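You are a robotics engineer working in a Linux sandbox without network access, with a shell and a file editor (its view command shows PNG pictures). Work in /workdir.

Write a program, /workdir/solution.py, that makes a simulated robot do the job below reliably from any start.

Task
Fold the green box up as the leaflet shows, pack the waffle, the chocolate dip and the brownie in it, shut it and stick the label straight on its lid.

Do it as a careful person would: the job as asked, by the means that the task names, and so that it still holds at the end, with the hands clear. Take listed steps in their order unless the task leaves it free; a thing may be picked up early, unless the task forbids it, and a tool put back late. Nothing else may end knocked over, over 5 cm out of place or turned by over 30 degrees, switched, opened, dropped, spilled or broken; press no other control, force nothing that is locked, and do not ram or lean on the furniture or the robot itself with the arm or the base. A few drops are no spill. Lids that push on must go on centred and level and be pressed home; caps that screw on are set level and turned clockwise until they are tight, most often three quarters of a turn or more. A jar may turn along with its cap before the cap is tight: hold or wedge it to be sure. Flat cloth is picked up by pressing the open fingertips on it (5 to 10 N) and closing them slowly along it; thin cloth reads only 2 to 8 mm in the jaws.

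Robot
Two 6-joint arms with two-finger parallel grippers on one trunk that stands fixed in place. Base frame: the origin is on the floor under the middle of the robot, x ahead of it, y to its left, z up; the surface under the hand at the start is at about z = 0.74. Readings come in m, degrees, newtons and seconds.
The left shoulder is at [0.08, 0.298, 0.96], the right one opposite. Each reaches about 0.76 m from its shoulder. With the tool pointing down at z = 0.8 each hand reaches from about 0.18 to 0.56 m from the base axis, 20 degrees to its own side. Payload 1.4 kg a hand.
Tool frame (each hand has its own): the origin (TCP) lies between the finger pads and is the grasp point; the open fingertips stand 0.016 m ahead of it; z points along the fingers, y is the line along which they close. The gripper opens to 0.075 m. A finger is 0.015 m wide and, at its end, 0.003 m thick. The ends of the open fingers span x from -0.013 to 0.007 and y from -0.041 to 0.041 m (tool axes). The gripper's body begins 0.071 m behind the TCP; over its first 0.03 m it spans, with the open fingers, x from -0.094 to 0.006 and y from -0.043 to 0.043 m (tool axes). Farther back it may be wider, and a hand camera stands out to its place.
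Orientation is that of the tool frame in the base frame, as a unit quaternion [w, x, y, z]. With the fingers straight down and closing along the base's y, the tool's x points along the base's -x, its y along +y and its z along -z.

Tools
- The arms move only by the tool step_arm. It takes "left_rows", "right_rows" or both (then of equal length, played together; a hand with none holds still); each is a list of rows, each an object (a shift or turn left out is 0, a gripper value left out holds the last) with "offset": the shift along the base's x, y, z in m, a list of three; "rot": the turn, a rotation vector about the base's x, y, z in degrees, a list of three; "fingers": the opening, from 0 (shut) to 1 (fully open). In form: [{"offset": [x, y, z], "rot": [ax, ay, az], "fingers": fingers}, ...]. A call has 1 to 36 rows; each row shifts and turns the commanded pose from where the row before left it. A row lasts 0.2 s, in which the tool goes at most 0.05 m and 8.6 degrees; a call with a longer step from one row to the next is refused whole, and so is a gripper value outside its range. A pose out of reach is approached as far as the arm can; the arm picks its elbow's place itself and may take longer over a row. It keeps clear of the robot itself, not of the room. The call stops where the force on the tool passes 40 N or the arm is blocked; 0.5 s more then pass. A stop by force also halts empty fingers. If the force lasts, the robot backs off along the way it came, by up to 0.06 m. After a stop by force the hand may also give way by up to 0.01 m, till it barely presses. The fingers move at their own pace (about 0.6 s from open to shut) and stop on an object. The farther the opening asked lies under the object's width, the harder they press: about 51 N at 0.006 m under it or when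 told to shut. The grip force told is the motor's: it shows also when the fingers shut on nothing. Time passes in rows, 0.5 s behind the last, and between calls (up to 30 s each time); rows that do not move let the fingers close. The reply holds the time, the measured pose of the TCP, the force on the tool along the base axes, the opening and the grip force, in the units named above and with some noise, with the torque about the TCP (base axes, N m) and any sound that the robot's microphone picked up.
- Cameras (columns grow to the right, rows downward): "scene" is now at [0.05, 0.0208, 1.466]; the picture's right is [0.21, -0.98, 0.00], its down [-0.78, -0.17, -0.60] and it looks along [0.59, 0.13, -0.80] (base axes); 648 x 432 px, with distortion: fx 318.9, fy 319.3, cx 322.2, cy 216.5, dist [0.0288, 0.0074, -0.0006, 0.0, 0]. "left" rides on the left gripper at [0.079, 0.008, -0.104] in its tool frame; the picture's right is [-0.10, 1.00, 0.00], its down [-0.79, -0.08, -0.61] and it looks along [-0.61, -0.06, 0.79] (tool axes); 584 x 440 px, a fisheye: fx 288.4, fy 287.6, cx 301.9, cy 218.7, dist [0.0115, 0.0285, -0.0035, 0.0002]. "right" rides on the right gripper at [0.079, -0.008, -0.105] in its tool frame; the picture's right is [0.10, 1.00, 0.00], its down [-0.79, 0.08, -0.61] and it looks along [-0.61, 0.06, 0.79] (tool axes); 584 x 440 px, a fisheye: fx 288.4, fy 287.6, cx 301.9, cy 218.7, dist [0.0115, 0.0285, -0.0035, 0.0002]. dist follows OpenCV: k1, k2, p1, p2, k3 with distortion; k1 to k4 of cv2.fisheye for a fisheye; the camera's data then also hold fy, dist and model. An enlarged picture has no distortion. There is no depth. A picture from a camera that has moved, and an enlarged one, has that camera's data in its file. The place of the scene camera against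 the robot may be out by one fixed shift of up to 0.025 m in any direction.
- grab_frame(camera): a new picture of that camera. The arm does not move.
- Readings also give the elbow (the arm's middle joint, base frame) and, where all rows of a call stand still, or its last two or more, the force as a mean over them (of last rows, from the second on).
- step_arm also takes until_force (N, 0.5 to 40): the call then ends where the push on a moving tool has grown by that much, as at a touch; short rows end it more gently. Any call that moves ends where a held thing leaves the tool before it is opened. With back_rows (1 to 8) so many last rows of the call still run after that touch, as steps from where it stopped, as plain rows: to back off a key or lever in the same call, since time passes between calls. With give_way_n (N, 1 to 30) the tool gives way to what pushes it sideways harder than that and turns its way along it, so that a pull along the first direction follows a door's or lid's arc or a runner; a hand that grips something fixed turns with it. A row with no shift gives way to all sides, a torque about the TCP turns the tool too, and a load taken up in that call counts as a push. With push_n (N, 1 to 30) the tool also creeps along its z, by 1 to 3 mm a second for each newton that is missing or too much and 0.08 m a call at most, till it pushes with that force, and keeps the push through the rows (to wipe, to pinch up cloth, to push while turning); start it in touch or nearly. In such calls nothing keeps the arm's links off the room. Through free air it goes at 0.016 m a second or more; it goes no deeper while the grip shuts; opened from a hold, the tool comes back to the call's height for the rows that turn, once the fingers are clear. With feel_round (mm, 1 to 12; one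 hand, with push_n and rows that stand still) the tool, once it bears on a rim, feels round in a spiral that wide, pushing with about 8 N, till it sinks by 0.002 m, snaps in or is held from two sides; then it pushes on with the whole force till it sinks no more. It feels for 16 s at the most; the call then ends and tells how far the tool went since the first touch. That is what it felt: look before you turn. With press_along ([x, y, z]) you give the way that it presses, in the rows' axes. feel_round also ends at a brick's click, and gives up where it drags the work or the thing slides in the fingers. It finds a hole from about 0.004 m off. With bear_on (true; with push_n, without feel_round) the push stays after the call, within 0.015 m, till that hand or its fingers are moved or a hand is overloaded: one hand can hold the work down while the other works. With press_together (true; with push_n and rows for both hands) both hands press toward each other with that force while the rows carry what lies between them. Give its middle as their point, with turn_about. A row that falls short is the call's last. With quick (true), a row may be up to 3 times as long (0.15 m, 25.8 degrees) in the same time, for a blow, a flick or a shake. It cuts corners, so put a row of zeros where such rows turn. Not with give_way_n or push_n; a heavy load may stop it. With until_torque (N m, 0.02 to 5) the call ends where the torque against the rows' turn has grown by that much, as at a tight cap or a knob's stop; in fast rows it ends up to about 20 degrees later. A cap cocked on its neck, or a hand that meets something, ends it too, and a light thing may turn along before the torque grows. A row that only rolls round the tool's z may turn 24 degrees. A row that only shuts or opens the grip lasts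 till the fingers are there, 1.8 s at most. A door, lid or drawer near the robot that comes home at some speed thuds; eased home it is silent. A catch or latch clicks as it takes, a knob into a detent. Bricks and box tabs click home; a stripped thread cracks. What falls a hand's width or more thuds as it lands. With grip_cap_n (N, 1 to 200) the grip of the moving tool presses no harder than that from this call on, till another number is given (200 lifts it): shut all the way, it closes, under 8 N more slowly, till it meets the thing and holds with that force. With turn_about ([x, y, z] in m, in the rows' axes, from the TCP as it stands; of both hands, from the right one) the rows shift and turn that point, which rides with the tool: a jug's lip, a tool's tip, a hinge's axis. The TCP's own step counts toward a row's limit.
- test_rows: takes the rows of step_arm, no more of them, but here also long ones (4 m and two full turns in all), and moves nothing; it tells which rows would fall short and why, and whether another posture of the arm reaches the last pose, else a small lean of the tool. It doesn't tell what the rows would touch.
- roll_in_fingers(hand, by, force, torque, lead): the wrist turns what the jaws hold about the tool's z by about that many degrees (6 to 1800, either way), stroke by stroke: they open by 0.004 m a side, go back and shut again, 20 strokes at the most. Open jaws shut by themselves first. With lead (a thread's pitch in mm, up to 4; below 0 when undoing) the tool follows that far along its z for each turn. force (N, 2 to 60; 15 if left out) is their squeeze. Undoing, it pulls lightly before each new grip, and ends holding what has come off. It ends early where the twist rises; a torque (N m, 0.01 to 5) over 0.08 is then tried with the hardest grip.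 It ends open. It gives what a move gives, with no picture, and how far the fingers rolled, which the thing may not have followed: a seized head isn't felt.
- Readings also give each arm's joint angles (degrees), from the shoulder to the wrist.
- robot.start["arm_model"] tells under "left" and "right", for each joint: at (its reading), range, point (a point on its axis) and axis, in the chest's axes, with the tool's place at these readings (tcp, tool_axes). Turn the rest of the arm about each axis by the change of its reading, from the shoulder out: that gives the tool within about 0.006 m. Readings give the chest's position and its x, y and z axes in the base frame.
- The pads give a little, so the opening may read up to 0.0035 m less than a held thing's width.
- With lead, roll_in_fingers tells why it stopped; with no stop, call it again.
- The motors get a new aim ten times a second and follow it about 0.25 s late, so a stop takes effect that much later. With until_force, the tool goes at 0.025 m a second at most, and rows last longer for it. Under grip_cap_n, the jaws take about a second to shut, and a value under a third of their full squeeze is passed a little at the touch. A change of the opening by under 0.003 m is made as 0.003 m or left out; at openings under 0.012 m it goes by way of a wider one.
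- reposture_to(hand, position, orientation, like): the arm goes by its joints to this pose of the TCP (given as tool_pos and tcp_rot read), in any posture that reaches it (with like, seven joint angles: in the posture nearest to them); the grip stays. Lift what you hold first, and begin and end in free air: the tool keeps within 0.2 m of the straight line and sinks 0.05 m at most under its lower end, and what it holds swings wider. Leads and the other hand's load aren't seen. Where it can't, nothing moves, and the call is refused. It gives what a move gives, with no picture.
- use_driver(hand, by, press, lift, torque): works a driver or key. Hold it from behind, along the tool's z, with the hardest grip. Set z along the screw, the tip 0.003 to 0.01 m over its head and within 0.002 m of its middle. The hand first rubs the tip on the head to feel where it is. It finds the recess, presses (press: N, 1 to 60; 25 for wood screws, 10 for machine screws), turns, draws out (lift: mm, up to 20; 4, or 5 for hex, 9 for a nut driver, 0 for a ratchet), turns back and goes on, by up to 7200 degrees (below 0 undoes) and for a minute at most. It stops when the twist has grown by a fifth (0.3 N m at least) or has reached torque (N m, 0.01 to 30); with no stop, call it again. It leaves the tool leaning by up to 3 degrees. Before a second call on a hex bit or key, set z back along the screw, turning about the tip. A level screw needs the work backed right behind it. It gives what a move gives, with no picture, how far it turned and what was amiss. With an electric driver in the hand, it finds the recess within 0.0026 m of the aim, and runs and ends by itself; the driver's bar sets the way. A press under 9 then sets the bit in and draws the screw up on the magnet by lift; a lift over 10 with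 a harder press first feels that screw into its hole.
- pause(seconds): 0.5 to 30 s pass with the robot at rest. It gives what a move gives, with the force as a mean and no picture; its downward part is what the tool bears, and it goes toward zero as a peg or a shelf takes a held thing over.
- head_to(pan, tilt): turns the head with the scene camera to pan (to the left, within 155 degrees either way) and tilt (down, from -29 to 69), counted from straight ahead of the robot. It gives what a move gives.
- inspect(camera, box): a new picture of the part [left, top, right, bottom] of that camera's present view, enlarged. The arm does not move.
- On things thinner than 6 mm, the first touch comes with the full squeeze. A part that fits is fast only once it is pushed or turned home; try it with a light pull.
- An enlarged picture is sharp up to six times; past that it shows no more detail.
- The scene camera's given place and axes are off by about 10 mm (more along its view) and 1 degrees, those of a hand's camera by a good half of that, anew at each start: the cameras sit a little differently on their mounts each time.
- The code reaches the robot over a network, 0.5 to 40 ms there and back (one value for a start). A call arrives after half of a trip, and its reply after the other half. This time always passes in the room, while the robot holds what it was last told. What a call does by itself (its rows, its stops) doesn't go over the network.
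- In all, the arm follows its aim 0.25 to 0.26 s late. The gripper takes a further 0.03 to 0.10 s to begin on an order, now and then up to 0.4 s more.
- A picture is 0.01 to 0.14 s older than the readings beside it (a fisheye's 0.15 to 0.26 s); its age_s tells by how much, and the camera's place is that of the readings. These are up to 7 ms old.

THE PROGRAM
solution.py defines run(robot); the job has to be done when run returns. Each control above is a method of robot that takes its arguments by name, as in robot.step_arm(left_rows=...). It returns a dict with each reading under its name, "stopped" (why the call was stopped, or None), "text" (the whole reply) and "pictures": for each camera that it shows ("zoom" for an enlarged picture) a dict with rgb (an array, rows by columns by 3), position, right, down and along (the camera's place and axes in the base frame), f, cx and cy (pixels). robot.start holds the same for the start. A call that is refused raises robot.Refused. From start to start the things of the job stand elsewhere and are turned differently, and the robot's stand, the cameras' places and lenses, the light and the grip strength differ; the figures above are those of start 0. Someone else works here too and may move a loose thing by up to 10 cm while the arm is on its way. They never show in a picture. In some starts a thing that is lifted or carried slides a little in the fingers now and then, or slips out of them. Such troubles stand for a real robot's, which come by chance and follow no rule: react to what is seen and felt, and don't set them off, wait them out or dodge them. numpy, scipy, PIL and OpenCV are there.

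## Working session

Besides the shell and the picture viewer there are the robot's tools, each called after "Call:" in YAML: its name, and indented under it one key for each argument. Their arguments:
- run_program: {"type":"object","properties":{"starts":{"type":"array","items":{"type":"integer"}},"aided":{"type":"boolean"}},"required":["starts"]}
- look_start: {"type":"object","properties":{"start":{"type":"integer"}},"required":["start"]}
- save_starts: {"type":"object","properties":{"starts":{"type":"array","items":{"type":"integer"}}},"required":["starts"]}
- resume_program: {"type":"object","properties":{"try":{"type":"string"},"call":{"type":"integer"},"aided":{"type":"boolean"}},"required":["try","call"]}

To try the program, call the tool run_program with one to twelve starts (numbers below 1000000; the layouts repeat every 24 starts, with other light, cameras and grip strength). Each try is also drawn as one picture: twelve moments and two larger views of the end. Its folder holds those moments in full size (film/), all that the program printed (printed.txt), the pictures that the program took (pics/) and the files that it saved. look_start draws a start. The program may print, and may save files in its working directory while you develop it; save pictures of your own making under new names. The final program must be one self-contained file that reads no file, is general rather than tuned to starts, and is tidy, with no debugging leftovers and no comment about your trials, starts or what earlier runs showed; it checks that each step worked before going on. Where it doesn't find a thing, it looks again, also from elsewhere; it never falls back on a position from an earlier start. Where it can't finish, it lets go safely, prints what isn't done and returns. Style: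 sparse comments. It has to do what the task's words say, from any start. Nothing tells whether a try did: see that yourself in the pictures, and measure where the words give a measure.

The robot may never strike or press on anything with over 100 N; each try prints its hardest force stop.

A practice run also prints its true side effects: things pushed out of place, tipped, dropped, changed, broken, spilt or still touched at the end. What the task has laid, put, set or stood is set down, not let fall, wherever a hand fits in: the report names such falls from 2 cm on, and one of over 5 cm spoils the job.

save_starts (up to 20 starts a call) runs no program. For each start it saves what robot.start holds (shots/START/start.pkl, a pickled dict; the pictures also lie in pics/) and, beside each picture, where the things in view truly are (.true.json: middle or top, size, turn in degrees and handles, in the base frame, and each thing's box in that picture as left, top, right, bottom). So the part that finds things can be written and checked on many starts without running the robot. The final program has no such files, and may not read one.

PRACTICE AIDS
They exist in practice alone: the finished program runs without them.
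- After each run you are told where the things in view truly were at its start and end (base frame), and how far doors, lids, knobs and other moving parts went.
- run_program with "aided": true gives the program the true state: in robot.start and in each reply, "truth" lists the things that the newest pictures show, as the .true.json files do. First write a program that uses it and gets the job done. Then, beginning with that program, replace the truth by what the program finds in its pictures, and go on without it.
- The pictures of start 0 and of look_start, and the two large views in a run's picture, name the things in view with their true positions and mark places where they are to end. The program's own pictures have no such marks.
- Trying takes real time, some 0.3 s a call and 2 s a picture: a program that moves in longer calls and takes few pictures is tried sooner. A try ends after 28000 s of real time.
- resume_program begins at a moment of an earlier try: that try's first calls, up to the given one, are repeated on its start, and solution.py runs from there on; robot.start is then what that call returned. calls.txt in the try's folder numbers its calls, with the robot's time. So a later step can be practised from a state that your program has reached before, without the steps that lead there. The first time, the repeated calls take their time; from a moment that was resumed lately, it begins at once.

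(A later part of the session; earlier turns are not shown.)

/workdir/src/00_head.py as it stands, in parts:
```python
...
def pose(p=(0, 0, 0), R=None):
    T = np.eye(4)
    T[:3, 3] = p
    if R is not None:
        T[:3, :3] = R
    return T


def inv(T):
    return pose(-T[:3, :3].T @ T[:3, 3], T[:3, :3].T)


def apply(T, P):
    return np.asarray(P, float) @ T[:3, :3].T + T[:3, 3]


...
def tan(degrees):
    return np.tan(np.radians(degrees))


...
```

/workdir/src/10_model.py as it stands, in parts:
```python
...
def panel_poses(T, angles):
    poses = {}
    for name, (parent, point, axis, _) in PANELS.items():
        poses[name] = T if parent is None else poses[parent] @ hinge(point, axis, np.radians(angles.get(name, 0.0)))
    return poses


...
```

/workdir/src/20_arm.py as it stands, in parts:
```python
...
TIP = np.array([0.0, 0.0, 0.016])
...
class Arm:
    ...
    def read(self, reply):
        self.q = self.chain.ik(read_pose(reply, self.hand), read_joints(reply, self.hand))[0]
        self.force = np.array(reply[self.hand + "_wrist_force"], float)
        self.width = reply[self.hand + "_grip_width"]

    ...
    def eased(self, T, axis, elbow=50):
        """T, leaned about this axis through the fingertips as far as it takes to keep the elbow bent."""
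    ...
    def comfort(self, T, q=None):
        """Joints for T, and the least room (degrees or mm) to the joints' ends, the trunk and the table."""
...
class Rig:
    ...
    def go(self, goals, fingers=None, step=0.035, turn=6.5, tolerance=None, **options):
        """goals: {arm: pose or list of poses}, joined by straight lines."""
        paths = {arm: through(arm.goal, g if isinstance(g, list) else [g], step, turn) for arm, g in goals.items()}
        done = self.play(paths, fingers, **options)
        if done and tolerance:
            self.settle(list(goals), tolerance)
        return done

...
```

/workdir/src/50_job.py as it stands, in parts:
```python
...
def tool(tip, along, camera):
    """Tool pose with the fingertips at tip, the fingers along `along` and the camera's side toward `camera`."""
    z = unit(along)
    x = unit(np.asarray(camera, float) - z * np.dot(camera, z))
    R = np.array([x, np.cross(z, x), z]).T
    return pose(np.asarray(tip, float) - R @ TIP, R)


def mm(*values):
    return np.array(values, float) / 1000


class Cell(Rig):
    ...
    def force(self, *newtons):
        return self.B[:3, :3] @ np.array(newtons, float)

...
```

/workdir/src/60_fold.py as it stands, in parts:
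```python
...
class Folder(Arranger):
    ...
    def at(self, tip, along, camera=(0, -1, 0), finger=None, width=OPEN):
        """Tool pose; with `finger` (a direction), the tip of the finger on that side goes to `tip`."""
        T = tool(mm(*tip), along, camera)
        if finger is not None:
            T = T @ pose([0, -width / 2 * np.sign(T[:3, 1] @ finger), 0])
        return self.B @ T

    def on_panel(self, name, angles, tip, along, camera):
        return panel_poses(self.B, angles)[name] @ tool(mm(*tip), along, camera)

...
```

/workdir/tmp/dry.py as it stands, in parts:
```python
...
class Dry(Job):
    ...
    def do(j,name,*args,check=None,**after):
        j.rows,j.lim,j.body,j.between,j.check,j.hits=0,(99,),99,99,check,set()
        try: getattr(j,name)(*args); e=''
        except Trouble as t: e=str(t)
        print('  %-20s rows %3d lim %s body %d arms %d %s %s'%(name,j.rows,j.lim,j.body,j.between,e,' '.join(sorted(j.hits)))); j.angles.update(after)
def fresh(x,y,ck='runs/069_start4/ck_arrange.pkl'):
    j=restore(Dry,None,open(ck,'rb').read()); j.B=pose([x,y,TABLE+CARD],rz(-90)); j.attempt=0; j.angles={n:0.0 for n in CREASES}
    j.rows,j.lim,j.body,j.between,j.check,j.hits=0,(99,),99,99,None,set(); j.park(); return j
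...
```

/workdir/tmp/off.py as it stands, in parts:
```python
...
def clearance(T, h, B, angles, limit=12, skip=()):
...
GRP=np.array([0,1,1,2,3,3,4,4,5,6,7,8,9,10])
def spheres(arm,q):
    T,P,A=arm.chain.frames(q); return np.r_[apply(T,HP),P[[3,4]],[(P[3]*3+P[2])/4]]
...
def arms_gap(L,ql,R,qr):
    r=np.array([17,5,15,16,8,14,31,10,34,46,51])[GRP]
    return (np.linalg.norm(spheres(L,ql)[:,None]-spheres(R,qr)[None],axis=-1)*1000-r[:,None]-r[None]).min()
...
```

```bash
cd /workdir && cat src/75_label.py exp/aid.py exp/dev.py exp/r1.py tmp/dry.py tmp/t6.py tmp/t7.py tmp/off.py
```

```text
# ---------------------------------------------------------------- the label
# The label's frame lies in its middle, with y from the free end toward the feeder.

LABEL = mm(60, 90, 0)
LID_TOP = 0.068
STICK_AT = pose([0.02, 0, LID_TOP])
FINGER_BACKS = np.array([(x, s * (3 + b / 4), 16 - b) for s in (-1, 1) for b in range(0, 88, 6) for x in (7, -1 - 0.9 * b)]
                        + [(x, s * 43, z) for s in (-1, 1) for x in range(-94, 7, 20) for z in (-71, -101)]) / 1000


def nip(style, v, z):
    """Jaws across the label's faces: tilted about its width by one angle, and turned in that plane by the other."""
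    tilt, turn, side = style
    along = rx(-tilt) @ rz(turn) @ [0, 1, 0]
    return tool(mm(turn / 6, v, z), along, side * np.cross(rx(-tilt)[:, 2], along))


def laying_height(style):
    """How near the lid the fingertips can come before another part of the hand meets the box, in mm."""
    P = apply(STICK_AT @ nip(style, -26, 0), FINGER_BACKS)
    over = (np.abs(P[:, 0]) < 0.11) & (np.abs(P[:, 1]) < 0.068)
    return max(20, 1000 * (LID_TOP - P[over, 2].min()) + 4)


class Labeller(Shutter):
    def label_plan(self):
        """An arm, and a pinch that it can make both at the feeder and on the lid."""
        def room(arm, style):
            low, take = laying_height(style), self.label @ nip(style, -33, 2)
            poses = [take, take @ pose(mm(0, 0, -30)), self.label @ nip(style, -10, 75)]
            poses += [self.B @ STICK_AT @ nip(style, *p) for p in ((-12, 70), (-26, low), (-55, low + 8))]
            least = 12
            for T in poses:
                least = min(least, arm.comfort(T)[1])
                if least < -4:
                    return -1000
            return least - 0.6 * low - 0.7 * abs(style[0] - 38)

        styles = [(tilt, turn, side) for tilt in (35, 42, 50, 60) for turn in range(-75, 61, 15) for side in (1, -1)]
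        rating, arm, style = max(((room(arm, style), arm, style) for arm in self.arms for style in styles), key=lambda r: r[0])
        if rating < -500:
            raise Trouble("the label is out of reach")
        return arm, style

    def peel_label(self, arm, style):
        self.approach(arm, self.label @ nip(style, -33, 2) @ pose(mm(0, 0, -30)), 0.35, clear=0.12, tolerance=0.003)
        before = self.label
        if not self.look_at_label(arm) or gap(before, self.label)[0] > 0.01:
            return False
        self.go({arm: self.label @ nip(style, -33, 2)}, step=0.006, tolerance=0.001)
        self.grip(arm, 0.0, grip_cap_n=20)
        return self.go({arm: [self.label @ nip(style, v, z) for v, z in ((-31, 12), (-26, 25), (-18, 45), (-10, 75))]}, step=0.006)

    def lay_label(self, arm, style):
        """Touches the far end down, unrolls the label toward the front and draws the fingers off its end."""
        low, F = laying_height(style), self.B @ STICK_AT
        free = 0.078 * np.array(polar(style[0] + 5, 1000))

        def tip(z):
            return F @ nip(style, np.interp(z, [10, free[1] - 10, free[1]], [-33, 38 - free[0], 45 - free[0]]), z)

        self.approach(arm, tip(free[1] + 12), None, clear=0.12, tolerance=0.001)
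        self.trace("over", arm)
        self.go({arm: [tip(z) for z in np.linspace(free[1], low, 6)]}, step=0.004)
        self.trace("laid", arm)
        self.play({arm: [raised(tip(low), 0.003)] * 3}, 0.13, grip_cap_n=200)
        self.go({arm: F @ nip(style, -58, low + 8)}, step=0.004)
        self.trace("off", arm)
        self.go({arm: raised(arm.goal, 0.05)})

    def rub_label(self):
        arm = self.right
        for u, v in ((0, 30), (0, 0), (-15, -33), (15, -33)):
            T = self.label @ tool(mm(u, v, 0), (-0.3, 0.15, -1), (0, -1, 0))
            self.approach(arm, raised(T, 0.004), 0.0, clear=LID_TOP + 0.03, tolerance=None)
            self.go({arm: T}, step=0.004, loads={arm: [0, 0, -3]})
            self.bear({arm: [0, 0, -7]}, 3)
            self.let_go(arm, 0.025)
EDGE=[.22,.21,.29,.2,.29,.29,.2,.29,.27,.3,.21,.27,.32,.36,.25,.26,.25,.28,.27,.3,.27,.37,.26,.29]
LAY=[(.43,.09),(.41,.06),(.40,-.06),(.32,0),(.47,-.07),(.42,.04),(.46,.21),(.42,.12),(.39,-.04),(.40,-.03),(.47,.07),(.45,-.02),(.42,-.10),(.55,.03),(.50,-.05),(.46,-.04),(.48,.03),(.48,-.02),(.40,.07),(.46,-.08),(.41,.04),(.44,-.03),(.46,-.01),(.54,-.01)]
STEPS='calibrate survey choose_place arrange fold_left fold_right lock_sides pack_food fold_wings shut_lid stick_label'.split()
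TALL=[[-200,-160,0],[200,-160,0],[-190,130,260],[190,130,260]]
def things_line():
    return ' '.join('%s%s,%.0f,t%s'%(k[0],np.round(np.array(t['centre'])*1000).astype(int).tolist(),t['yaw'],t['tilt']) for k,t in Dev.truth.items() if k in ('waffle','brownie','chocolate dip','label'))
def record(j,view,tag):
    Dev.k=getattr(Dev,'k',0)+1
    d=dict(tag=tag,rgb=cv2.imencode('.png',view.rgb)[1],view={k:getattr(view,k) for k in ('T','f','c','model','dist','size')},B=j.B,angles=dict(j.angles),truth=Dev.truth,toff=j.toff,arms=[(a.T,a.width,a.chain.frames(a.q)[1]) for a in j.arms],before=getattr(j,'before',None))
    pickle.dump(d,open('v%03d_%03d.pkl'%(Dev.n,Dev.k),'wb'))
class Aided(Job):
    def trace(j,tag='',arm=None):
        note(tag,things_line() if tag.split(' ')[0] in 'gripped set pushed touch pulled over laid off'.split() else truth_line(),arm_line(j,[arm]) if arm else '')
    def mark(j,name): ckpt(j,name)
    def sync(j):
        for n in CREASES: j.angles.setdefault(n,0.0)
        j.before=(j.B,dict(j.angles))
        if not hasattr(j,'toff'):
            j.toff=j.B@inv(true_B()); note('toff',j.toff[:3,3]*1000)
            j.table_front=EDGE[int(np.argmin(np.linalg.norm(np.array(LAY)-Dev.truth['green box']['centre'][:2],axis=1)))]; j.table_left=0.58
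        if 'green box' in Dev.truth: j.B=j.toff@true_B()
        for k,n in NAMES.items():
            if k in Dev.truth: j.angles[n]=Dev.truth[k]['now']
        for s_,side,c in ((-1,'left','L'),(1,'right','R')):
            if side+' outer wall' not in Dev.truth:
                for k,r in ((' wall top',0.068),(' inner wall',0.0748)):
                    if side+k in Dev.truth:
                        x,y,z=apply(inv(j.B)@j.toff,Dev.truth[side+k]['pivot']); j.angles['outer'+c]=np.degrees(np.arctan2(z+0.0008,s_*x-0.1033)); break
    def look(j,*creases):
        P=np.concatenate([apply(T,PANELS[n][3]) for n,T in panel_poses(j.B,j.angles).items()]+[apply(j.B,mm(*TALL)*[1,1,0.6])])
        v=j.zoom(P,8); j.sync(); record(j,v,'look '+' '.join(creases)); note('look',*creases,truth_line()); Dev.last=v
    look_flat=look
    def things(j):
        for k in FOOD:
            if k in Dev.truth:
                t=Dev.truth[k]; F=j.toff@pose([*t['centre'][:2],TABLE],rz(t['yaw'])); F[2,3]=TABLE
                if k in j.food and abs(wrap(yaw_of(F)-yaw_of(j.food[k])))>90: F=F@pose(R=rz(180))
                j.food[k]=F
                if distance(j.B,mm(200,120),F[None,:3,3])[0]<0 and j.angles['outerL']>80: j.food.pop(k)
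        if 'label' in Dev.truth: t=Dev.truth['label']; j.label=j.toff@pose(t['centre'],rz(t['yaw']))
        if 'label feeder' in Dev.truth: t=Dev.truth['label feeder']; j.feeder=j.toff@pose([*t['centre'][:2],TABLE],rz(t['yaw']))
    def survey(j):
        if not hasattr(j,'food'): j.food={}
        v=j.scene(); j.sync(); j.things(); record(j,v,'survey'); note('survey',things_line())
    def look_closely(j,name):
        v=j.hand_view(j.left); j.things(); record(j,v,'close '+name); return True
    def look_at_label(j,arm):
        v=j.hand_view(arm); j.things(); record(j,v,'close label'); return True
def experiment(j):
    j.attempt=0
    try:
        for name in STEPS[STEPS.index(globals().get('FROM','calibrate')):STEPS.index(globals().get('TO','stick_label'))+1]:
            note('==',name); getattr(j,name)(); ckpt(j,name)
    except Trouble as e: note('TROUBLE',e,traceback.format_exc().splitlines()[-7::2][:3])
    snap(j,'end',TALL,arms=[])
import pickle, base64, os, traceback, time, zlib
np.set_printoptions(linewidth=200, suppress=True, precision=1)
LOG = open('log.txt', 'w')
def note(*a):
    print('[%d]' % Dev.n, *[np.round(x, 2) if isinstance(x, (float, np.floating, np.ndarray)) else x for x in a], file=LOG, flush=True)
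def moved(r):
    new={t['name'].replace('green box ', ''): t for t in r.get('truth',[])}
    return ' '.join('%s=%.0f'%(SHORT[k],t['now']) for k,t in new.items() if k in SHORT and k in Dev.truth and abs(t['now']-Dev.truth[k]['now'])>0.7)
class Dev:
    n = 0
    moves = []
    job = None
    truth = {}
    def __init__(self, robot): self.r = robot; self.start = robot.start; self.Refused = robot.Refused
    def __getattr__(self, name):
        def call(**k):
            Dev.n += 1
            r = getattr(self.r, name)(**k)
            if r.get('stopped'): note('STOPPED', r['stopped'])
            extra = [l for l in r['text'].splitlines() if not l.startswith(('t:', 'left_', 'right_', 'chest', 'head pan', 'left joints', 'right joints', 'stops so far', 'stopped in'))]
            if name == 'step_arm' and extra: note('TEXT', extra)
            if name == 'step_arm' and Dev.job is not None:
                for a in Dev.job.arms:
                    if a.hand + '_rows' in k: Dev.moves.append((a.hand, a.told.copy(), read_pose(r, a.hand), read_joints(r, a.hand), r[a.hand + '_wrist_force'], r[a.hand + '_ft_torque'], a.aim.copy(), a.way.copy(), Dev.n, a.goal.copy(), a.strain.copy(), r[a.hand + '_grip_width'], moved(r)))
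            if 'truth' in r: Dev.truth = {t['name'].replace('green box ', ''): t for t in r['truth']}
            return r
        return call
def ckpt(job, name):
    r = job.robot; job.robot = None; job.reply = None
    w = job.wide; keep = {k: w.__dict__.pop(k) for k in ('rgb', 'smooth', 'light', 'green', 'greenness') if k in w.__dict__}
    d = dict(job.__dict__); d['arms'] = [dict(a.__dict__, chain=a.chain.__dict__) for a in job.arms]; d.pop('left'); d.pop('right'); d['wide'] = dict(w.__dict__)
    pickle.dump((Dev.n, d), open('ck_%s.pkl' % name, 'wb')); job.robot = r; w.__dict__.update(keep)
    note('CKPT', name, 'call', Dev.n)
def restore(cls, robot, blob):
    Dev.n, d = pickle.loads(blob)
    job = cls.__new__(cls); job.__dict__.update(d); job.robot = robot; job.clicks = 0
    def mk(c, dd):
        o = c.__new__(c); o.__dict__.update(dd); return o
    job.arms = [mk(Arm, dict(dict(load=np.zeros(3), strain=np.zeros(6), contact=TIP), **dict(a, chain=mk(Chain, a['chain'])))) for a in d['arms']]; job.left, job.right = job.arms; job.wide = mk(View, d['wide'])
    return job
SHORT = {'front wall': 'F', 'back wall': 'B', 'lid': 'lid', 'tuck flap': 'tuck'}
for s_ in ('left', 'right'):
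    for a_, b_ in (('front ear', 'fe'), ('back ear', 'be'), ('outer wall', 'o'), ('wall top', 't'), ('inner wall', 'i'), ('lid wing', 'w')): SHORT[s_ + ' ' + a_] = b_ + s_[0].upper()
SHOW = []
def truth_line():
    t = Dev.truth
    if 'green box' not in t: return ''
    b = t['green box']
    return 'box %s %.0f tilt %s | ' % (b['centre'], b['yaw'], b['tilt']) + ' '.join('%s=%.0f' % (SHORT[k], t[k]['now']) for k in SHORT if k in t and abs(t[k]['now'])>0.5 and (SHORT[k] in SHOW or not SHOW))
def arm_line(job, arms=None):
    return ' '.join('%s tip %s err %s F %s w%.0f' % (a.hand[0], np.round(apply(inv(job.B) @ a.T, TIP) * 1000, 1), np.round(job.B[:3, :3].T @ (apply(a.T, TIP) - apply(a.goal, TIP)) * 1000, 1), np.round(job.B[:3, :3].T @ a.force), a.width * 1000) for a in (job.arms if arms is None else arms))
SNAPS = []
def snap(job, name, pts=None, cam=None, arms=None):
    if cam: v = job.hand_view(cam)
    else: v = job.zoom(apply(job.B, (np.array([[-200, -130, 0], [200, -130, 0], [-200, 150, 150], [200, 150, 150]]) if pts is None else np.array(pts)) / 1000))
    im = cv2.resize(v.rgb[:, :, ::-1], (648, 436)); im = (255 * (im / 255.) ** 0.7).astype(np.uint8)
    cv2.putText(im, name, (5, 20), 0, 0.7, (0, 255, 255), 2); SNAPS.append(im)
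    note(name, truth_line(), arm_line(job, arms))
    return v
def sheet():
    for k in range(0, len(SNAPS), 9):
        ims = SNAPS[k:k + 9]; ims = ims + [np.zeros_like(ims[0])] * (-len(ims) % 3)
        g = np.vstack([np.hstack(ims[i:i + 3]) for i in range(0, len(ims), 3)])
        cv2.imwrite('sheet%d.jpg' % (k // 9), cv2.resize(g, None, fx=0.8, fy=0.8, interpolation=cv2.INTER_AREA))
def run(robot):
    robot = Dev(robot); cls = globals().get('Aided', Job)
    try:
        job = restore(cls, robot, zlib.decompress(base64.b64decode(CK))) if 'CK' in globals() else cls(robot)
        Dev.job = job
        experiment(job)
    except Exception:
        note(traceback.format_exc())
    try: ckpt(job, 'end')
    except Exception: pass
    sheet(); pickle.dump(Dev.moves, open('moves.pkl', 'wb'))
def closeup(job, arm, name, point, half=22):
    v = View(job.robot.start['pictures'][arm.hand]) if False else None
    if not hasattr(job, 'fish'):
        w = job.hand_view(arm); job.fish = dict(f=w.f, c=w.c, model=w.model, dist=w.dist)
    w = View.__new__(View); w.__dict__.update(job.fish)
    p = w.project(np.array([point]), arm.mount)[0]
    r = job.robot.inspect(camera=arm.hand, box=[int(p[0] - half * 1.5), int(p[1] - half), int(p[0] + half * 1.5), int(p[1] + half)])
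    im = cv2.resize(np.asarray(r['pictures']['zoom']['rgb'])[:, :, ::-1], (648, 436)); im = (255 * (im / 255.) ** 0.6).astype(np.uint8)
    cv2.putText(im, name, (5, 20), 0, 0.7, (0, 255, 255), 2); SNAPS.append(im)
NAMES = {'front wall': 'front', 'back wall': 'back', 'lid': 'lid', 'tuck flap': 'tuck'}
for s_, c_ in (('left', 'L'), ('right', 'R')):
    for a_, b_ in (('front ear', 'fear'), ('back ear', 'bear'), ('outer wall', 'outer'), ('wall top', 'top'), ('inner wall', 'inner'), ('lid wing', 'wing')): NAMES[s_ + ' ' + a_] = b_ + c_
def true_B():
    t = Dev.truth; b = t['green box']
    P, Q = [(0, 0)], [b['centre'][:2]]
    for k, p in (('front wall', (0, -61.6)), ('back wall', (0, 61.6)), ('left outer wall', (-103.3, 0)), ('right outer wall', (103.3, 0))):
        if k in t: P.append(p); Q.append(t[k]['pivot'][:2])
    P, Q = np.array(P) / 1000, np.array(Q)
    f = least_squares(lambda x: np.r_[((P @ rz(x[2])[:2, :2].T + x[:2] - Q) * 1000).ravel(), wrap(x[2] - b['yaw'])], [*b['centre'][:2], b['yaw']]).x
    return pose([f[0], f[1], TABLE + CARD], rz(f[2]))
def tlook(j, tag='', arms=None, pic=None):
    """dev: pose and angles from the truth"""
    if pic is None: j.scene()
    else: snap(j, tag, pic, arms=arms or [])
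    if not hasattr(j, 'toff'): j.toff = j.B @ inv(true_B()); note('toff', j.toff[:3, 3] * 1000)
    if 'green box' in Dev.truth: j.B = j.toff @ true_B()
    for k, n in NAMES.items():
        if k in Dev.truth: j.angles[n] = Dev.truth[k]['now']
    if pic is None: note(tag, truth_line(), arm_line(j, arms) if arms else '')
def experiment(j):
    L,R=j.arms
    try:
        j.until(j.overbend_front_wall, L, "front", 78); ckpt(j,'wall90')
        j.until(j.crease_front_ear, L, "fearL", 84, tries=1)
    except Trouble as e: note('TROUBLE',e)
    snap(j,'end',TALL,arms=[])
exec(open('/workdir/tmp/off.py').read())
def note(*a): pass
class Dry(Job):
    def trace(j,*a): pass
    def mark(j,*a): pass
    def send(j,commands,**o):
        for arm,c in commands.items():
            arm.told=c[-1][0]; arm.q=arm.aim.copy()
            if c[-1][1] is not None: arm.fingers=c[-1][1]; arm.width=c[-1][1]*OPEN
        j.rows+=len(c); return True
    def settle(j,*a,**k): pass
    def play(j,paths,fingers=None,loads={},**o):
        n=max(map(len,paths.values())); qs={a:a.aim for a in j.arms}
        for k in range(n):
            for a,p in paths.items():
                T=p[min(k,len(p)-1)]; q,c=a.comfort(T,qs[a]); qs[a]=q
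                lim=np.degrees(np.minimum(q-a.chain.low,a.chain.high-q)); _,miss=a.solve(T,q)
                if lim.min()<j.lim[0]: j.lim=(round(lim.min()),a.hand[0],int(lim.argmin()+1),round(miss*1000,1))
                j.body=min(j.body,round(body_gap(a,q)))
                if j.check and k%2==0:
                    for w in clearance(T,a.width/2,j.B,j.angles,3,j.check).split(', '):
                        if w: j.hits.add(a.hand[0]+':'+w.split(' ')[0])
            j.between=min(j.between,round(arms_gap(j.left,qs[j.left],j.right,qs[j.right])))
        return Rig.play(j,paths,fingers,loads,**o)
    def do(j,name,*args,check=None,**after):
        j.rows,j.lim,j.body,j.between,j.check,j.hits=0,(99,),99,99,check,set()
        try: getattr(j,name)(*args); e=''
        except Trouble as t: e=str(t)
        print('  %-20s rows %3d lim %s body %d arms %d %s %s'%(name,j.rows,j.lim,j.body,j.between,e,' '.join(sorted(j.hits)))); j.angles.update(after)
def fresh(x,y,ck='runs/069_start4/ck_arrange.pkl'):
    j=restore(Dry,None,open(ck,'rb').read()); j.B=pose([x,y,TABLE+CARD],rz(-90)); j.attempt=0; j.angles={n:0.0 for n in CREASES}
    j.rows,j.lim,j.body,j.between,j.check,j.hits=0,(99,),99,99,None,set(); j.park(); return j
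ERECT=dict(front=90,back=90,**{k+s:v for s in 'LR' for k,v in dict(fear=90,bear=90,outer=90,top=80,inner=100).items()})
def fold(j):
    L,R=j.arms
    j.do('hold',R,(-0.55,0,-1)); j.do('crease_back_ear',L,bearL=92); j.do('park',[L]); j.do('lift_front_ear',L,fearL=12); j.do('park',[L])
    j.do('lift_front_wall',L,front=24,fearL=29); j.do('park',[L]); j.do('flatten_front_ear',L,front=17,fearL=10); j.do('park',[L])
    j.do('overbend_front_wall',L,front=84,fearL=-37,fearR=-37); j.do('park',[L]); j.do('crease_front_ear',L,fearL=91,front=81); j.do('park',[L])
    j.do('lift_side',L,outerL=33,topL=17); j.do('park',[L]); j.do('let_go',R); j.do('park',[R]); j.do('hold',L,(0.3,0.65,-1),23,17)
    j.do('crease_back_ear',R,bearR=92); j.do('park',[R]); j.do('crease_front_ear',R,fearR=91,front=66); j.do('park',[R]); j.do('lift_side',R,outerR=33,topR=17); j.do('park',[R])
    j.do('right_front_wall',R,front=86); j.do('park',[R]); j.do('raise_back_wall',R,back=89); j.go({L: L.goal @ pose([0, 0, -0.12])}); j.do('park',[L],check=('x',)); j.do('roll_side',L)
    j.do('release',R,.25,.07); j.do('park',[R],check=('x',)); j.do('roll_side',R)
def lid(j):
    L,R=j.arms; j.angles.update(ERECT); X=('x',)
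    j.do('hold_side',L); j.do('swing_wing',R,wingR=55); j.do('park',[R],check=X); j.do('squeeze_wing',R,wingR=88); j.do('park',[R],check=X); j.do('release',L); j.do('park',[L],check=X)
    j.do('hold_side',R); j.do('swing_wing',L,wingL=55); j.do('park',[L],check=X); j.do('squeeze_wing',L,wingL=88); j.do('park',[L],check=X)
    j.do('swing_tuck',L,tuck=83); j.do('release',R); j.do('clasp_lid',R); j.do('park',[L],check=X); j.do('lower_lid',R,lid=90); j.do('park',[R],check=X); j.do('press_lid',R)
exec(open('/workdir/tmp/dry.py').read())
for x in (.425,.455): print(x); lid(fresh(x,.02))
exec(open('/workdir/tmp/dry.py').read())
for x,y in ((.422,.05),(.422,.15)): print(x,y); fold(fresh(x,y))
# offline helpers: exec(open('tmp/off.py').read())
import glob, pickle, os, sys
os.chdir('/workdir/tmp')
for f in sorted(glob.glob('/workdir/src/*.py')) + ['/workdir/exp/dev.py', '/workdir/exp/aid.py']: exec(open(f).read())
os.chdir('/workdir')
def load(p): return restore(Aided, None, open(p, 'rb').read())
def boxpts(x0, x1, y0, y1, z0, z1, d=8):
    g = np.stack(np.meshgrid(*[np.linspace(a, b, max(2, int((b - a) / d) + 1)) for a, b in ((x0, x1), (y0, y1), (z0, z1))]), -1).reshape(-1, 3)
    return g[np.any((g == g.min(0)) | (g == g.max(0)), 1)]
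def hand_parts(h):
    parts = {}
    for s, n in ((-1, 'f-'), (1, 'f+')):
        P = []
        for z in np.arange(16, -72, -3.0):
            b = 16 - z; x0 = -1 - b * 0.9; t = 3 + 0.25 * b
            for x in np.linspace(x0, 7, int((7 - x0) / 4) + 2):
                P += [(x, s * h, z), (x, s * min(h + t, max(43, h + 3.5)), z)]
        parts[n] = np.array(P)
    parts['body'] = np.r_[boxpts(-94, 6, -43, 43, -101, -71), boxpts(-78, -8, -35, 35, -200, -101)]
    parts['cam'] = np.r_[boxpts(66, 94, -22, 22, -120, -92, 6), np.linspace([0, 0, -135], [75, 0, -112], 14)]
    return {k: v / 1000 for k, v in parts.items()}
def seg_dist(P, a, b):
    t = np.clip((P - a) @ (b - a) / max((b - a) @ (b - a), 1e-12), 0, 1); return np.linalg.norm(P - a - t[:, None] * (b - a), axis=1)
def panel_dist(P, T, outline):
    Q = apply(inv(T), P); z = np.abs(Q[:, 2] + CARD / 2)
    e = np.min([seg_dist(Q[:, :2], a[:2], b[:2]) for a, b in zip(outline, np.roll(outline, -1, 0))], 0)
    return np.hypot(z, np.where(inside(outline, Q), 0, e)) - CARD / 2
def clearance(T, h, B, angles, limit=12, skip=()):
    out = []; poses = panel_poses(B, angles)
    for n, P in hand_parts(h).items():
        P = apply(T, P); d = (P[:, 2].min() - TABLE) * 1000
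        if d < limit: out.append('%s/table %.0f' % (n, d))
        for k, (_, _, _, o) in PANELS.items():
            if k in skip or apply(poses[k], o)[:, 2].max() < TABLE + 0.004: continue
            d = panel_dist(P, poses[k], o).min() * 1000
            if d < limit: out.append('%s/%s %.0f' % (n, k, d))
    return ', '.join(out)
def reach(arm, T, q=None):
    q, miss = arm.solve(T, arm.aim if q is None else q)
    m = np.degrees(np.minimum(q - arm.chain.low, arm.chain.high - q))
    return q, ('OK ' if miss < 0.001 else 'MISS%.0f ' % (miss * 1000)) + 'j%d:%.0f' % (m[3:].argmin() + 4, m[3:].min())
def draw(B, angles, hands, size=300, scale=0.75, centre=(0, 20, 90)):
    ims = []
    for ax in (np.array([[1, 0, 0], [0, 0, -1]]), np.array([[0, 1, 0], [0, 0, -1]]), np.array([[1, 0, 0], [0, -1, 0]])):
        im = np.full((size, int(size * 1.4), 3), 255, np.uint8)
        px = lambda P: np.round((apply(inv(B), P) * 1000 - centre) @ ax.T * scale + [size * 0.7, size / 2]).astype(np.int32)
        for k, T in panel_poses(B, angles).items(): cv2.polylines(im, [px(apply(T, PANELS[k][3]))], True, (0, 140, 0))
        for c, (T, h) in zip(((200, 0, 0), (0, 0, 200)), hands):
            for n, P in hand_parts(h).items(): cv2.polylines(im, [cv2.convexHull(px(apply(T, P)))], True, c)
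        ims.append(im)
    return np.hstack(ims)
HP=np.array([(0,0,0),(3,38,12),(3,-38,12),(-45,0,-86),(-85,35,-86),(-85,-35,-86),(0,35,-86),(0,-35,-86),(79,0,-104),(-44,0,-140),(40,0,-120)])/1000
GRP=np.array([0,1,1,2,3,3,4,4,5,6,7,8,9,10])
def spheres(arm,q):
    T,P,A=arm.chain.frames(q); return np.r_[apply(T,HP),P[[3,4]],[(P[3]*3+P[2])/4]]
def body_gap(arm,q):
    S=spheres(arm,q)*1000; r=np.array([-58,-54,1,-31,-33,-39,-35,-53,-25,-19,-5])[GRP]
    f=lambda dx,dz: np.where((dx>0)|(dz>0),np.hypot(np.maximum(dx,0),np.maximum(dz,0)),np.maximum(dx,dz))
    return (np.minimum(f(S[:,0]-224,S[:,2]-911),f(np.hypot(S[:,0]-65,np.abs(S[:,1])-300)-118,S[:,2]-1064))-r).min()
def arms_gap(L,ql,R,qr):
    r=np.array([17,5,15,16,8,14,31,10,34,46,51])[GRP]
    return (np.linalg.norm(spheres(L,ql)[:,None]-spheres(R,qr)[None],axis=-1)*1000-r[:,None]-r[None]).min()
def reach(arm, T, q=None):
    q, miss = arm.solve(T, arm.aim if q is None else q)
    m = np.degrees(np.minimum(q - arm.chain.low, arm.chain.high - q)); b = body_gap(arm, q)
    return q, ('OK ' if miss < 0.001 else 'MISS%.0f ' % (miss * 1000)) + 'j%d:%.0f' % (m[1:].argmin() + 2, m[1:].min()) + (' BODY%.0f' % b if b < 40 else '')
def overhang(T,h,P,normal):
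    "how far the finger (z<65) sticks out along `normal` (box frame) beyond its tip"
    Q=apply(inv(P)@T,np.r_[hand_parts(h)['f-'],hand_parts(h)['f+']])*1000; d=Q@normal
    return d[(Q[:,2]>45)&(Q[:,2]<63)].max()-d[Q[:,2]<Q[:,2].min()+6].max()
```

```bash
cd /workdir && python3 - <<'EOF'
import re
s=open('tmp/dry.py').read()
s=s.replace("            j.between=min(j.between,round(arms_gap(j.left,qs[j.left],j.right,qs[j.right])))\n","            g=round(arms_gap(j.left,qs[j.left],j.right,qs[j.right])); j.between=min(j.between,g)\n            if g<getattr(j,'warn',-99): print('     gap',g,'row',j.rows,k,n,[np.round(apply(inv(j.B)@p[min(k,len(p)-1)],TIP)*1000) for p in paths.values()],which(j,qs))\n")
s+='''
def which(j,qs):
    r=np.array([17,5,15,16,8,14,31,10,34,46,51])[GRP]
    D=np.linalg.norm(spheres(j.left,qs[j.left])[:,None]-spheres(j.right,qs[j.right])[None],axis=-1)*1000-r[:,None]-r[None]
    return np.unravel_index(D.argmin(),D.shape)
'''
open('tmp/dry.py','w').write(s)
EOF
cat > tmp/t8.py <<'EOF'
exec(open('/workdir/tmp/dry.py').read())
j=fresh(.422,.05); L,R=j.arms
j.angles.update(bearL=92,bearR=92,fearL=91,fearR=91,front=86,outerL=33,outerR=33,topL=17,topR=17)
j.do('hold',L,(0.3,0.65,-1),23,17)
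j.warn=12
j.do('raise_back_wall',R,back=89); j.go({L: L.goal @ pose([0, 0, -0.12])}); j.do('park',[L],check=('x',)); j.do('roll_side',L)
EOF
python3 tmp/t8.py
```

```text
  hold                 rows  28 lim (8, 'l', 4, np.float64(0.0)) body 61 arms 99  
     gap 9 row 40 1 4 [array([92., 42., 48.])] (np.int64(12), np.int64(12))
     gap 7 row 40 2 4 [array([91., 39., 47.])] (np.int64(12), np.int64(12))
     gap 6 row 40 3 4 [array([91., 36., 45.])] (np.int64(12), np.int64(12))
     gap 7 row 44 0 4 [array([91., 32., 43.])] (np.int64(12), np.int64(12))
     gap 9 row 44 1 4 [array([91., 29., 40.])] (np.int64(12), np.int64(12))
     gap 10 row 44 2 4 [array([91., 27., 38.])] (np.int64(12), np.int64(12))
  raise_back_wall      rows  52 lim (8, 'r', 4, np.float64(0.0)) body 80 arms 6  
  park                 rows  12 lim (8, 'l', 4, np.float64(0.0)) body 45 arms 24  
     gap 11 row 48 13 17 [array([-91.,  -5.,  23.])] (np.int64(12), np.int64(12))
     gap 4 row 48 14 17 [array([-92.,  -5.,  21.])] (np.int64(12), np.int64(12))
     gap -2 row 48 15 17 [array([-93.,  -5.,  20.])] (np.int64(12), np.int64(12))
     gap -9 row 48 16 17 [array([-93.,  -5.,  19.])] (np.int64(12), np.int64(12))
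     gap 0 row 71 0 5 [array([-95.,  -5.,  20.])] (np.int64(12), np.int64(12))
     gap 9 row 71 1 5 [array([-96.,  -5.,  20.])] (np.int64(12), np.int64(12))
  roll_side            rows 103 lim (8, 'l', 4, np.float64(0.0)) body 97 arms -9  
```

```bash
cd /workdir && cat > tmp/t9.py <<'EOF'
exec(open('/workdir/tmp/dry.py').read())
j=fresh(.422,.05); L,R=j.arms
j.angles.update(bearL=92,bearR=92,fearL=91,fearR=91,front=86,outerL=33,outerR=33,topL=17,topR=17)
def pinch(wall,ear,lean,u=145,v=102):
    s,name,arm=1,'bearR',R
    square, turned = (panel_poses(j.B, {"back": wall, name: w})[name] for w in (90, ear))
    T = tool(apply(square, mm(s * u, v, -0.8)), j.force(0, tan(lean), -1), j.force(0, -1, 0))
    return turned @ inv(square) @ arm.eased(T, j.B[:3, 0]) @ pose(mm(-1, 0, 8))
for ear,lean in ((105,46),(101,46),(105,52),(105,38),(90,20),(90,25),(95,25),(90,30)):
    T=pinch(90,ear,lean); qr,c=R.comfort(T)
    print(ear,lean,'comfort',round(c),clearance(T,0.0008,j.B,dict(j.angles,back=90,bearR=ear),10,('bearR',)),end=' | ')
    for fl,v in ((25,-5),(18,-5),(12,-5),(18,5)):
        TL=j.at((-69,v,14),(tan(-12),tan(fl),-1),finger=(1,0,0),width=.05); ql,c=L.comfort(TL)
        print('L',fl,v,round(c),round(arms_gap(L,ql,R,qr)),end='; ')
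    print()
EOF
python3 tmp/t9.py; grep -n "raise\|free" runs/069_start*/log.txt | head
```

```text
105 46 comfort 39 f-/fearR 5 | L 25 -5 39 -7; L 18 -5 48 6; L 12 -5 48 20; L 18 5 50 13; 
101 46 comfort 40 f-/fearR 2 | L 25 -5 39 3; L 18 -5 48 15; L 12 -5 48 29; L 18 5 50 22; 
105 52 comfort 27 f-/fearR 5 | L 25 -5 39 -2; L 18 -5 48 14; L 12 -5 48 30; L 18 5 50 22; 
105 38 comfort 47 f-/fearR 7, body/lid 7 | L 25 -5 39 -8; L 18 -5 48 -1; L 12 -5 48 10; L 18 5 50 4; 
90 20 comfort 56 f-/lid 8, f-/wingR -0, f+/lid -0, f+/wingR -0, body/lid -0, body/wingR -0 | L 25 -5 39 32; L 18 -5 48 27; L 12 -5 48 27; L 18 5 50 26; 
90 25 comfort 54 f-/lid 10, f-/wingR 6, f+/lid 6, f+/wingR 6, body/lid -0, body/tuck 9, body/wingR -0 | L 25 -5 39 27; L 18 -5 48 25; L 12 -5 48 28; L 18 5 50 26; 
95 25 comfort 56 f-/lid 10, f-/wingR 6, f+/lid 4, f+/wingR 6, body/lid -1, body/tuck 8, body/wingR -1 | L 25 -5 39 20; L 18 -5 48 18; L 12 -5 48 21; L 18 5 50 19; 
90 30 comfort 48 f-/fearR 9, f+/fearR 9, body/lid 2, body/wingR 2 | L 25 -5 39 25; L 18 -5 48 26; L 12 -5 48 32; L 18 5 50 28; 
runs/069_start13/log.txt:70:[466] CKPT free call 466
```

```bash
cd /workdir && cat > tmp/t9.py <<'EOF'
exec(open('/workdir/tmp/dry.py').read())
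for x,y in ((.422,.05),(.422,.10),(.422,.15),(.44,.05),(.44,.15)):
  j=fresh(x,y); L,R=j.arms
  print(x,y,end=': ')
  for lean in (11,16,21,26,31):
    out=[]
    for wall in (0,25,56):
        T=j.on_panel('fearL', {"front": wall, 'fearL': 55}, (-126, -92, -0.8), (1, tan(lean), 0), (0, -1, 0))
        q,c=L.comfort(T); out.append(round(c))
    print(lean,out,end=' ')
  print()
j=fresh(.422,.05); L,R=j.arms
j.angles.update(bearL=92,bearR=92,fearL=91,fearR=91,front=86,outerL=33,outerR=33,topL=17,topR=17)
def pinch(wall,u=145,v=102):
    s,name,arm=1,'bearR',R
    square, turned = (panel_poses(j.B, {"back": wall, name: w})[name] for w in (90, np.interp(wall, [30, 70], [90, 103])))
    T = tool(apply(square, mm(s * u, v, -0.8)), j.force(0, tan(np.interp(wall,[0,90],[12,52])), -1), j.force(0, -1, 0))
    return turned @ inv(square) @ arm.eased(T, j.B[:3, 0]) @ pose(mm(-1, 0, 8))
for along,u in (((0.3,.65,-1),23),((0.45,.65,-1),23),((0.45,.55,-1),23),((0.3,.65,-1),35),((0.4,.6,-1),30)):
    T=j.at((-u,17,0),along); ql,c=L.comfort(T)
    print(along,u,round(c),[round(arms_gap(L,ql,R,R.comfort(pinch(w))[0])) for w in (0,30,60,75,90)],clearance(T,0,j.B,j.angles,12,('floor',)),'|',clearance(T,0,j.B,dict(j.angles,back=90),12,('floor',)))
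for fl in (25,22,20):
    TL=j.at((-69,-5,14),(tan(-12),tan(fl),-1),finger=(1,0,0),width=.05); ql,c=L.comfort(TL)
    print(fl,round(arms_gap(L,ql,R,R.comfort(pinch(90))[0])),clearance(TL,.025,j.B,dict(j.angles,back=90,outerL=90,topL=80,innerL=100),20,('floor',)))
EOF
python3 tmp/t9.py
```

```text
0.422 0.05: 11 [12, 41, -13] 16 [6, 35, 8] 21 [0, 29, 16] 26 [-5, 23, 23] 31 [-10, 17, 31] 
0.422 0.1: 11 [14, 40, -24] 16 [8, 37, 4] 21 [2, 30, 12] 26 [-4, 24, 19] 31 [-9, 18, 26] 
0.422 0.15: 11 [18, 33, -30] 16 [12, 41, -15] 21 [7, 34, 7] 26 [1, 28, 14] 31 [-5, 22, 21] 
0.44 0.05: 11 [16, 41, -28] 16 [10, 40, 3] 21 [5, 34, 12] 26 [-1, 27, 20] 31 [-6, 21, 27] 
0.44 0.15: 11 [23, 31, -30] 16 [17, 39, -28] 21 [11, 39, 3] 26 [5, 33, 10] 31 [-1, 26, 18] 
(0.3, 0.65, -1) 23 29 [75, 69, 22, 10, 20] f-/table -2, f+/table -3, body/fearL 12 | f-/table -2, f+/table -3, body/lid 11, body/fearL 12, body/wingL 11
(0.45, 0.65, -1) 23 26 [90, 81, 46, 35, 42] f-/table -2, f+/table -3, body/fearL 1 | f-/table -2, f+/table -3, body/lid 8, body/fearL 1, body/wingL 8
(0.45, 0.55, -1) 23 30 [87, 81, 47, 39, 42] f-/table -1, f+/table -2, body/fearL 1 | f-/table -1, f+/table -2, body/lid -0, body/fearL 1, body/wingL -0
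(0.3, 0.65, -1) 35 27 [86, 80, 33, 22, 32] f-/table -2, f+/table -3, body/fearL 1 | f-/table -2, f+/table -3, body/lid 11, body/fearL 1, body/wingL 11
(0.4, 0.6, -1) 30 28 [90, 86, 45, 36, 47] f-/table -2, f+/table -3, body/fearL -1 | f-/table -2, f+/table -3, body/lid 5, body/fearL -1, body/wingL 5
25 4 f-/table 17, f-/fearL 5, f-/bearL 9, f-/outerL 9, f-/topL 13, f-/innerL 1, f+/table 18, f+/fearL -0, f+/bearL 2, f+/outerL 3, f+/topL -1, f+/innerL -1, body/lid 17, body/wingL 17
22 10 f-/table 18, f-/fearL 5, f-/bearL 9, f-/outerL 9, f-/topL 13, f-/innerL 1, f+/table 18, f+/fearL 0, f+/bearL 2, f+/outerL 4, f+/topL -1, f+/innerL -1, body/lid 11, body/wingL 11
20 14 f-/table 18, f-/fearL 5, f-/bearL 8, f-/outerL 9, f-/topL 13, f-/innerL 1, f+/table 19, f+/fearL 0, f+/bearL 2, f+/outerL 4, f+/topL -1, f+/innerL -1, body/lid 7, body/wingL 7
```

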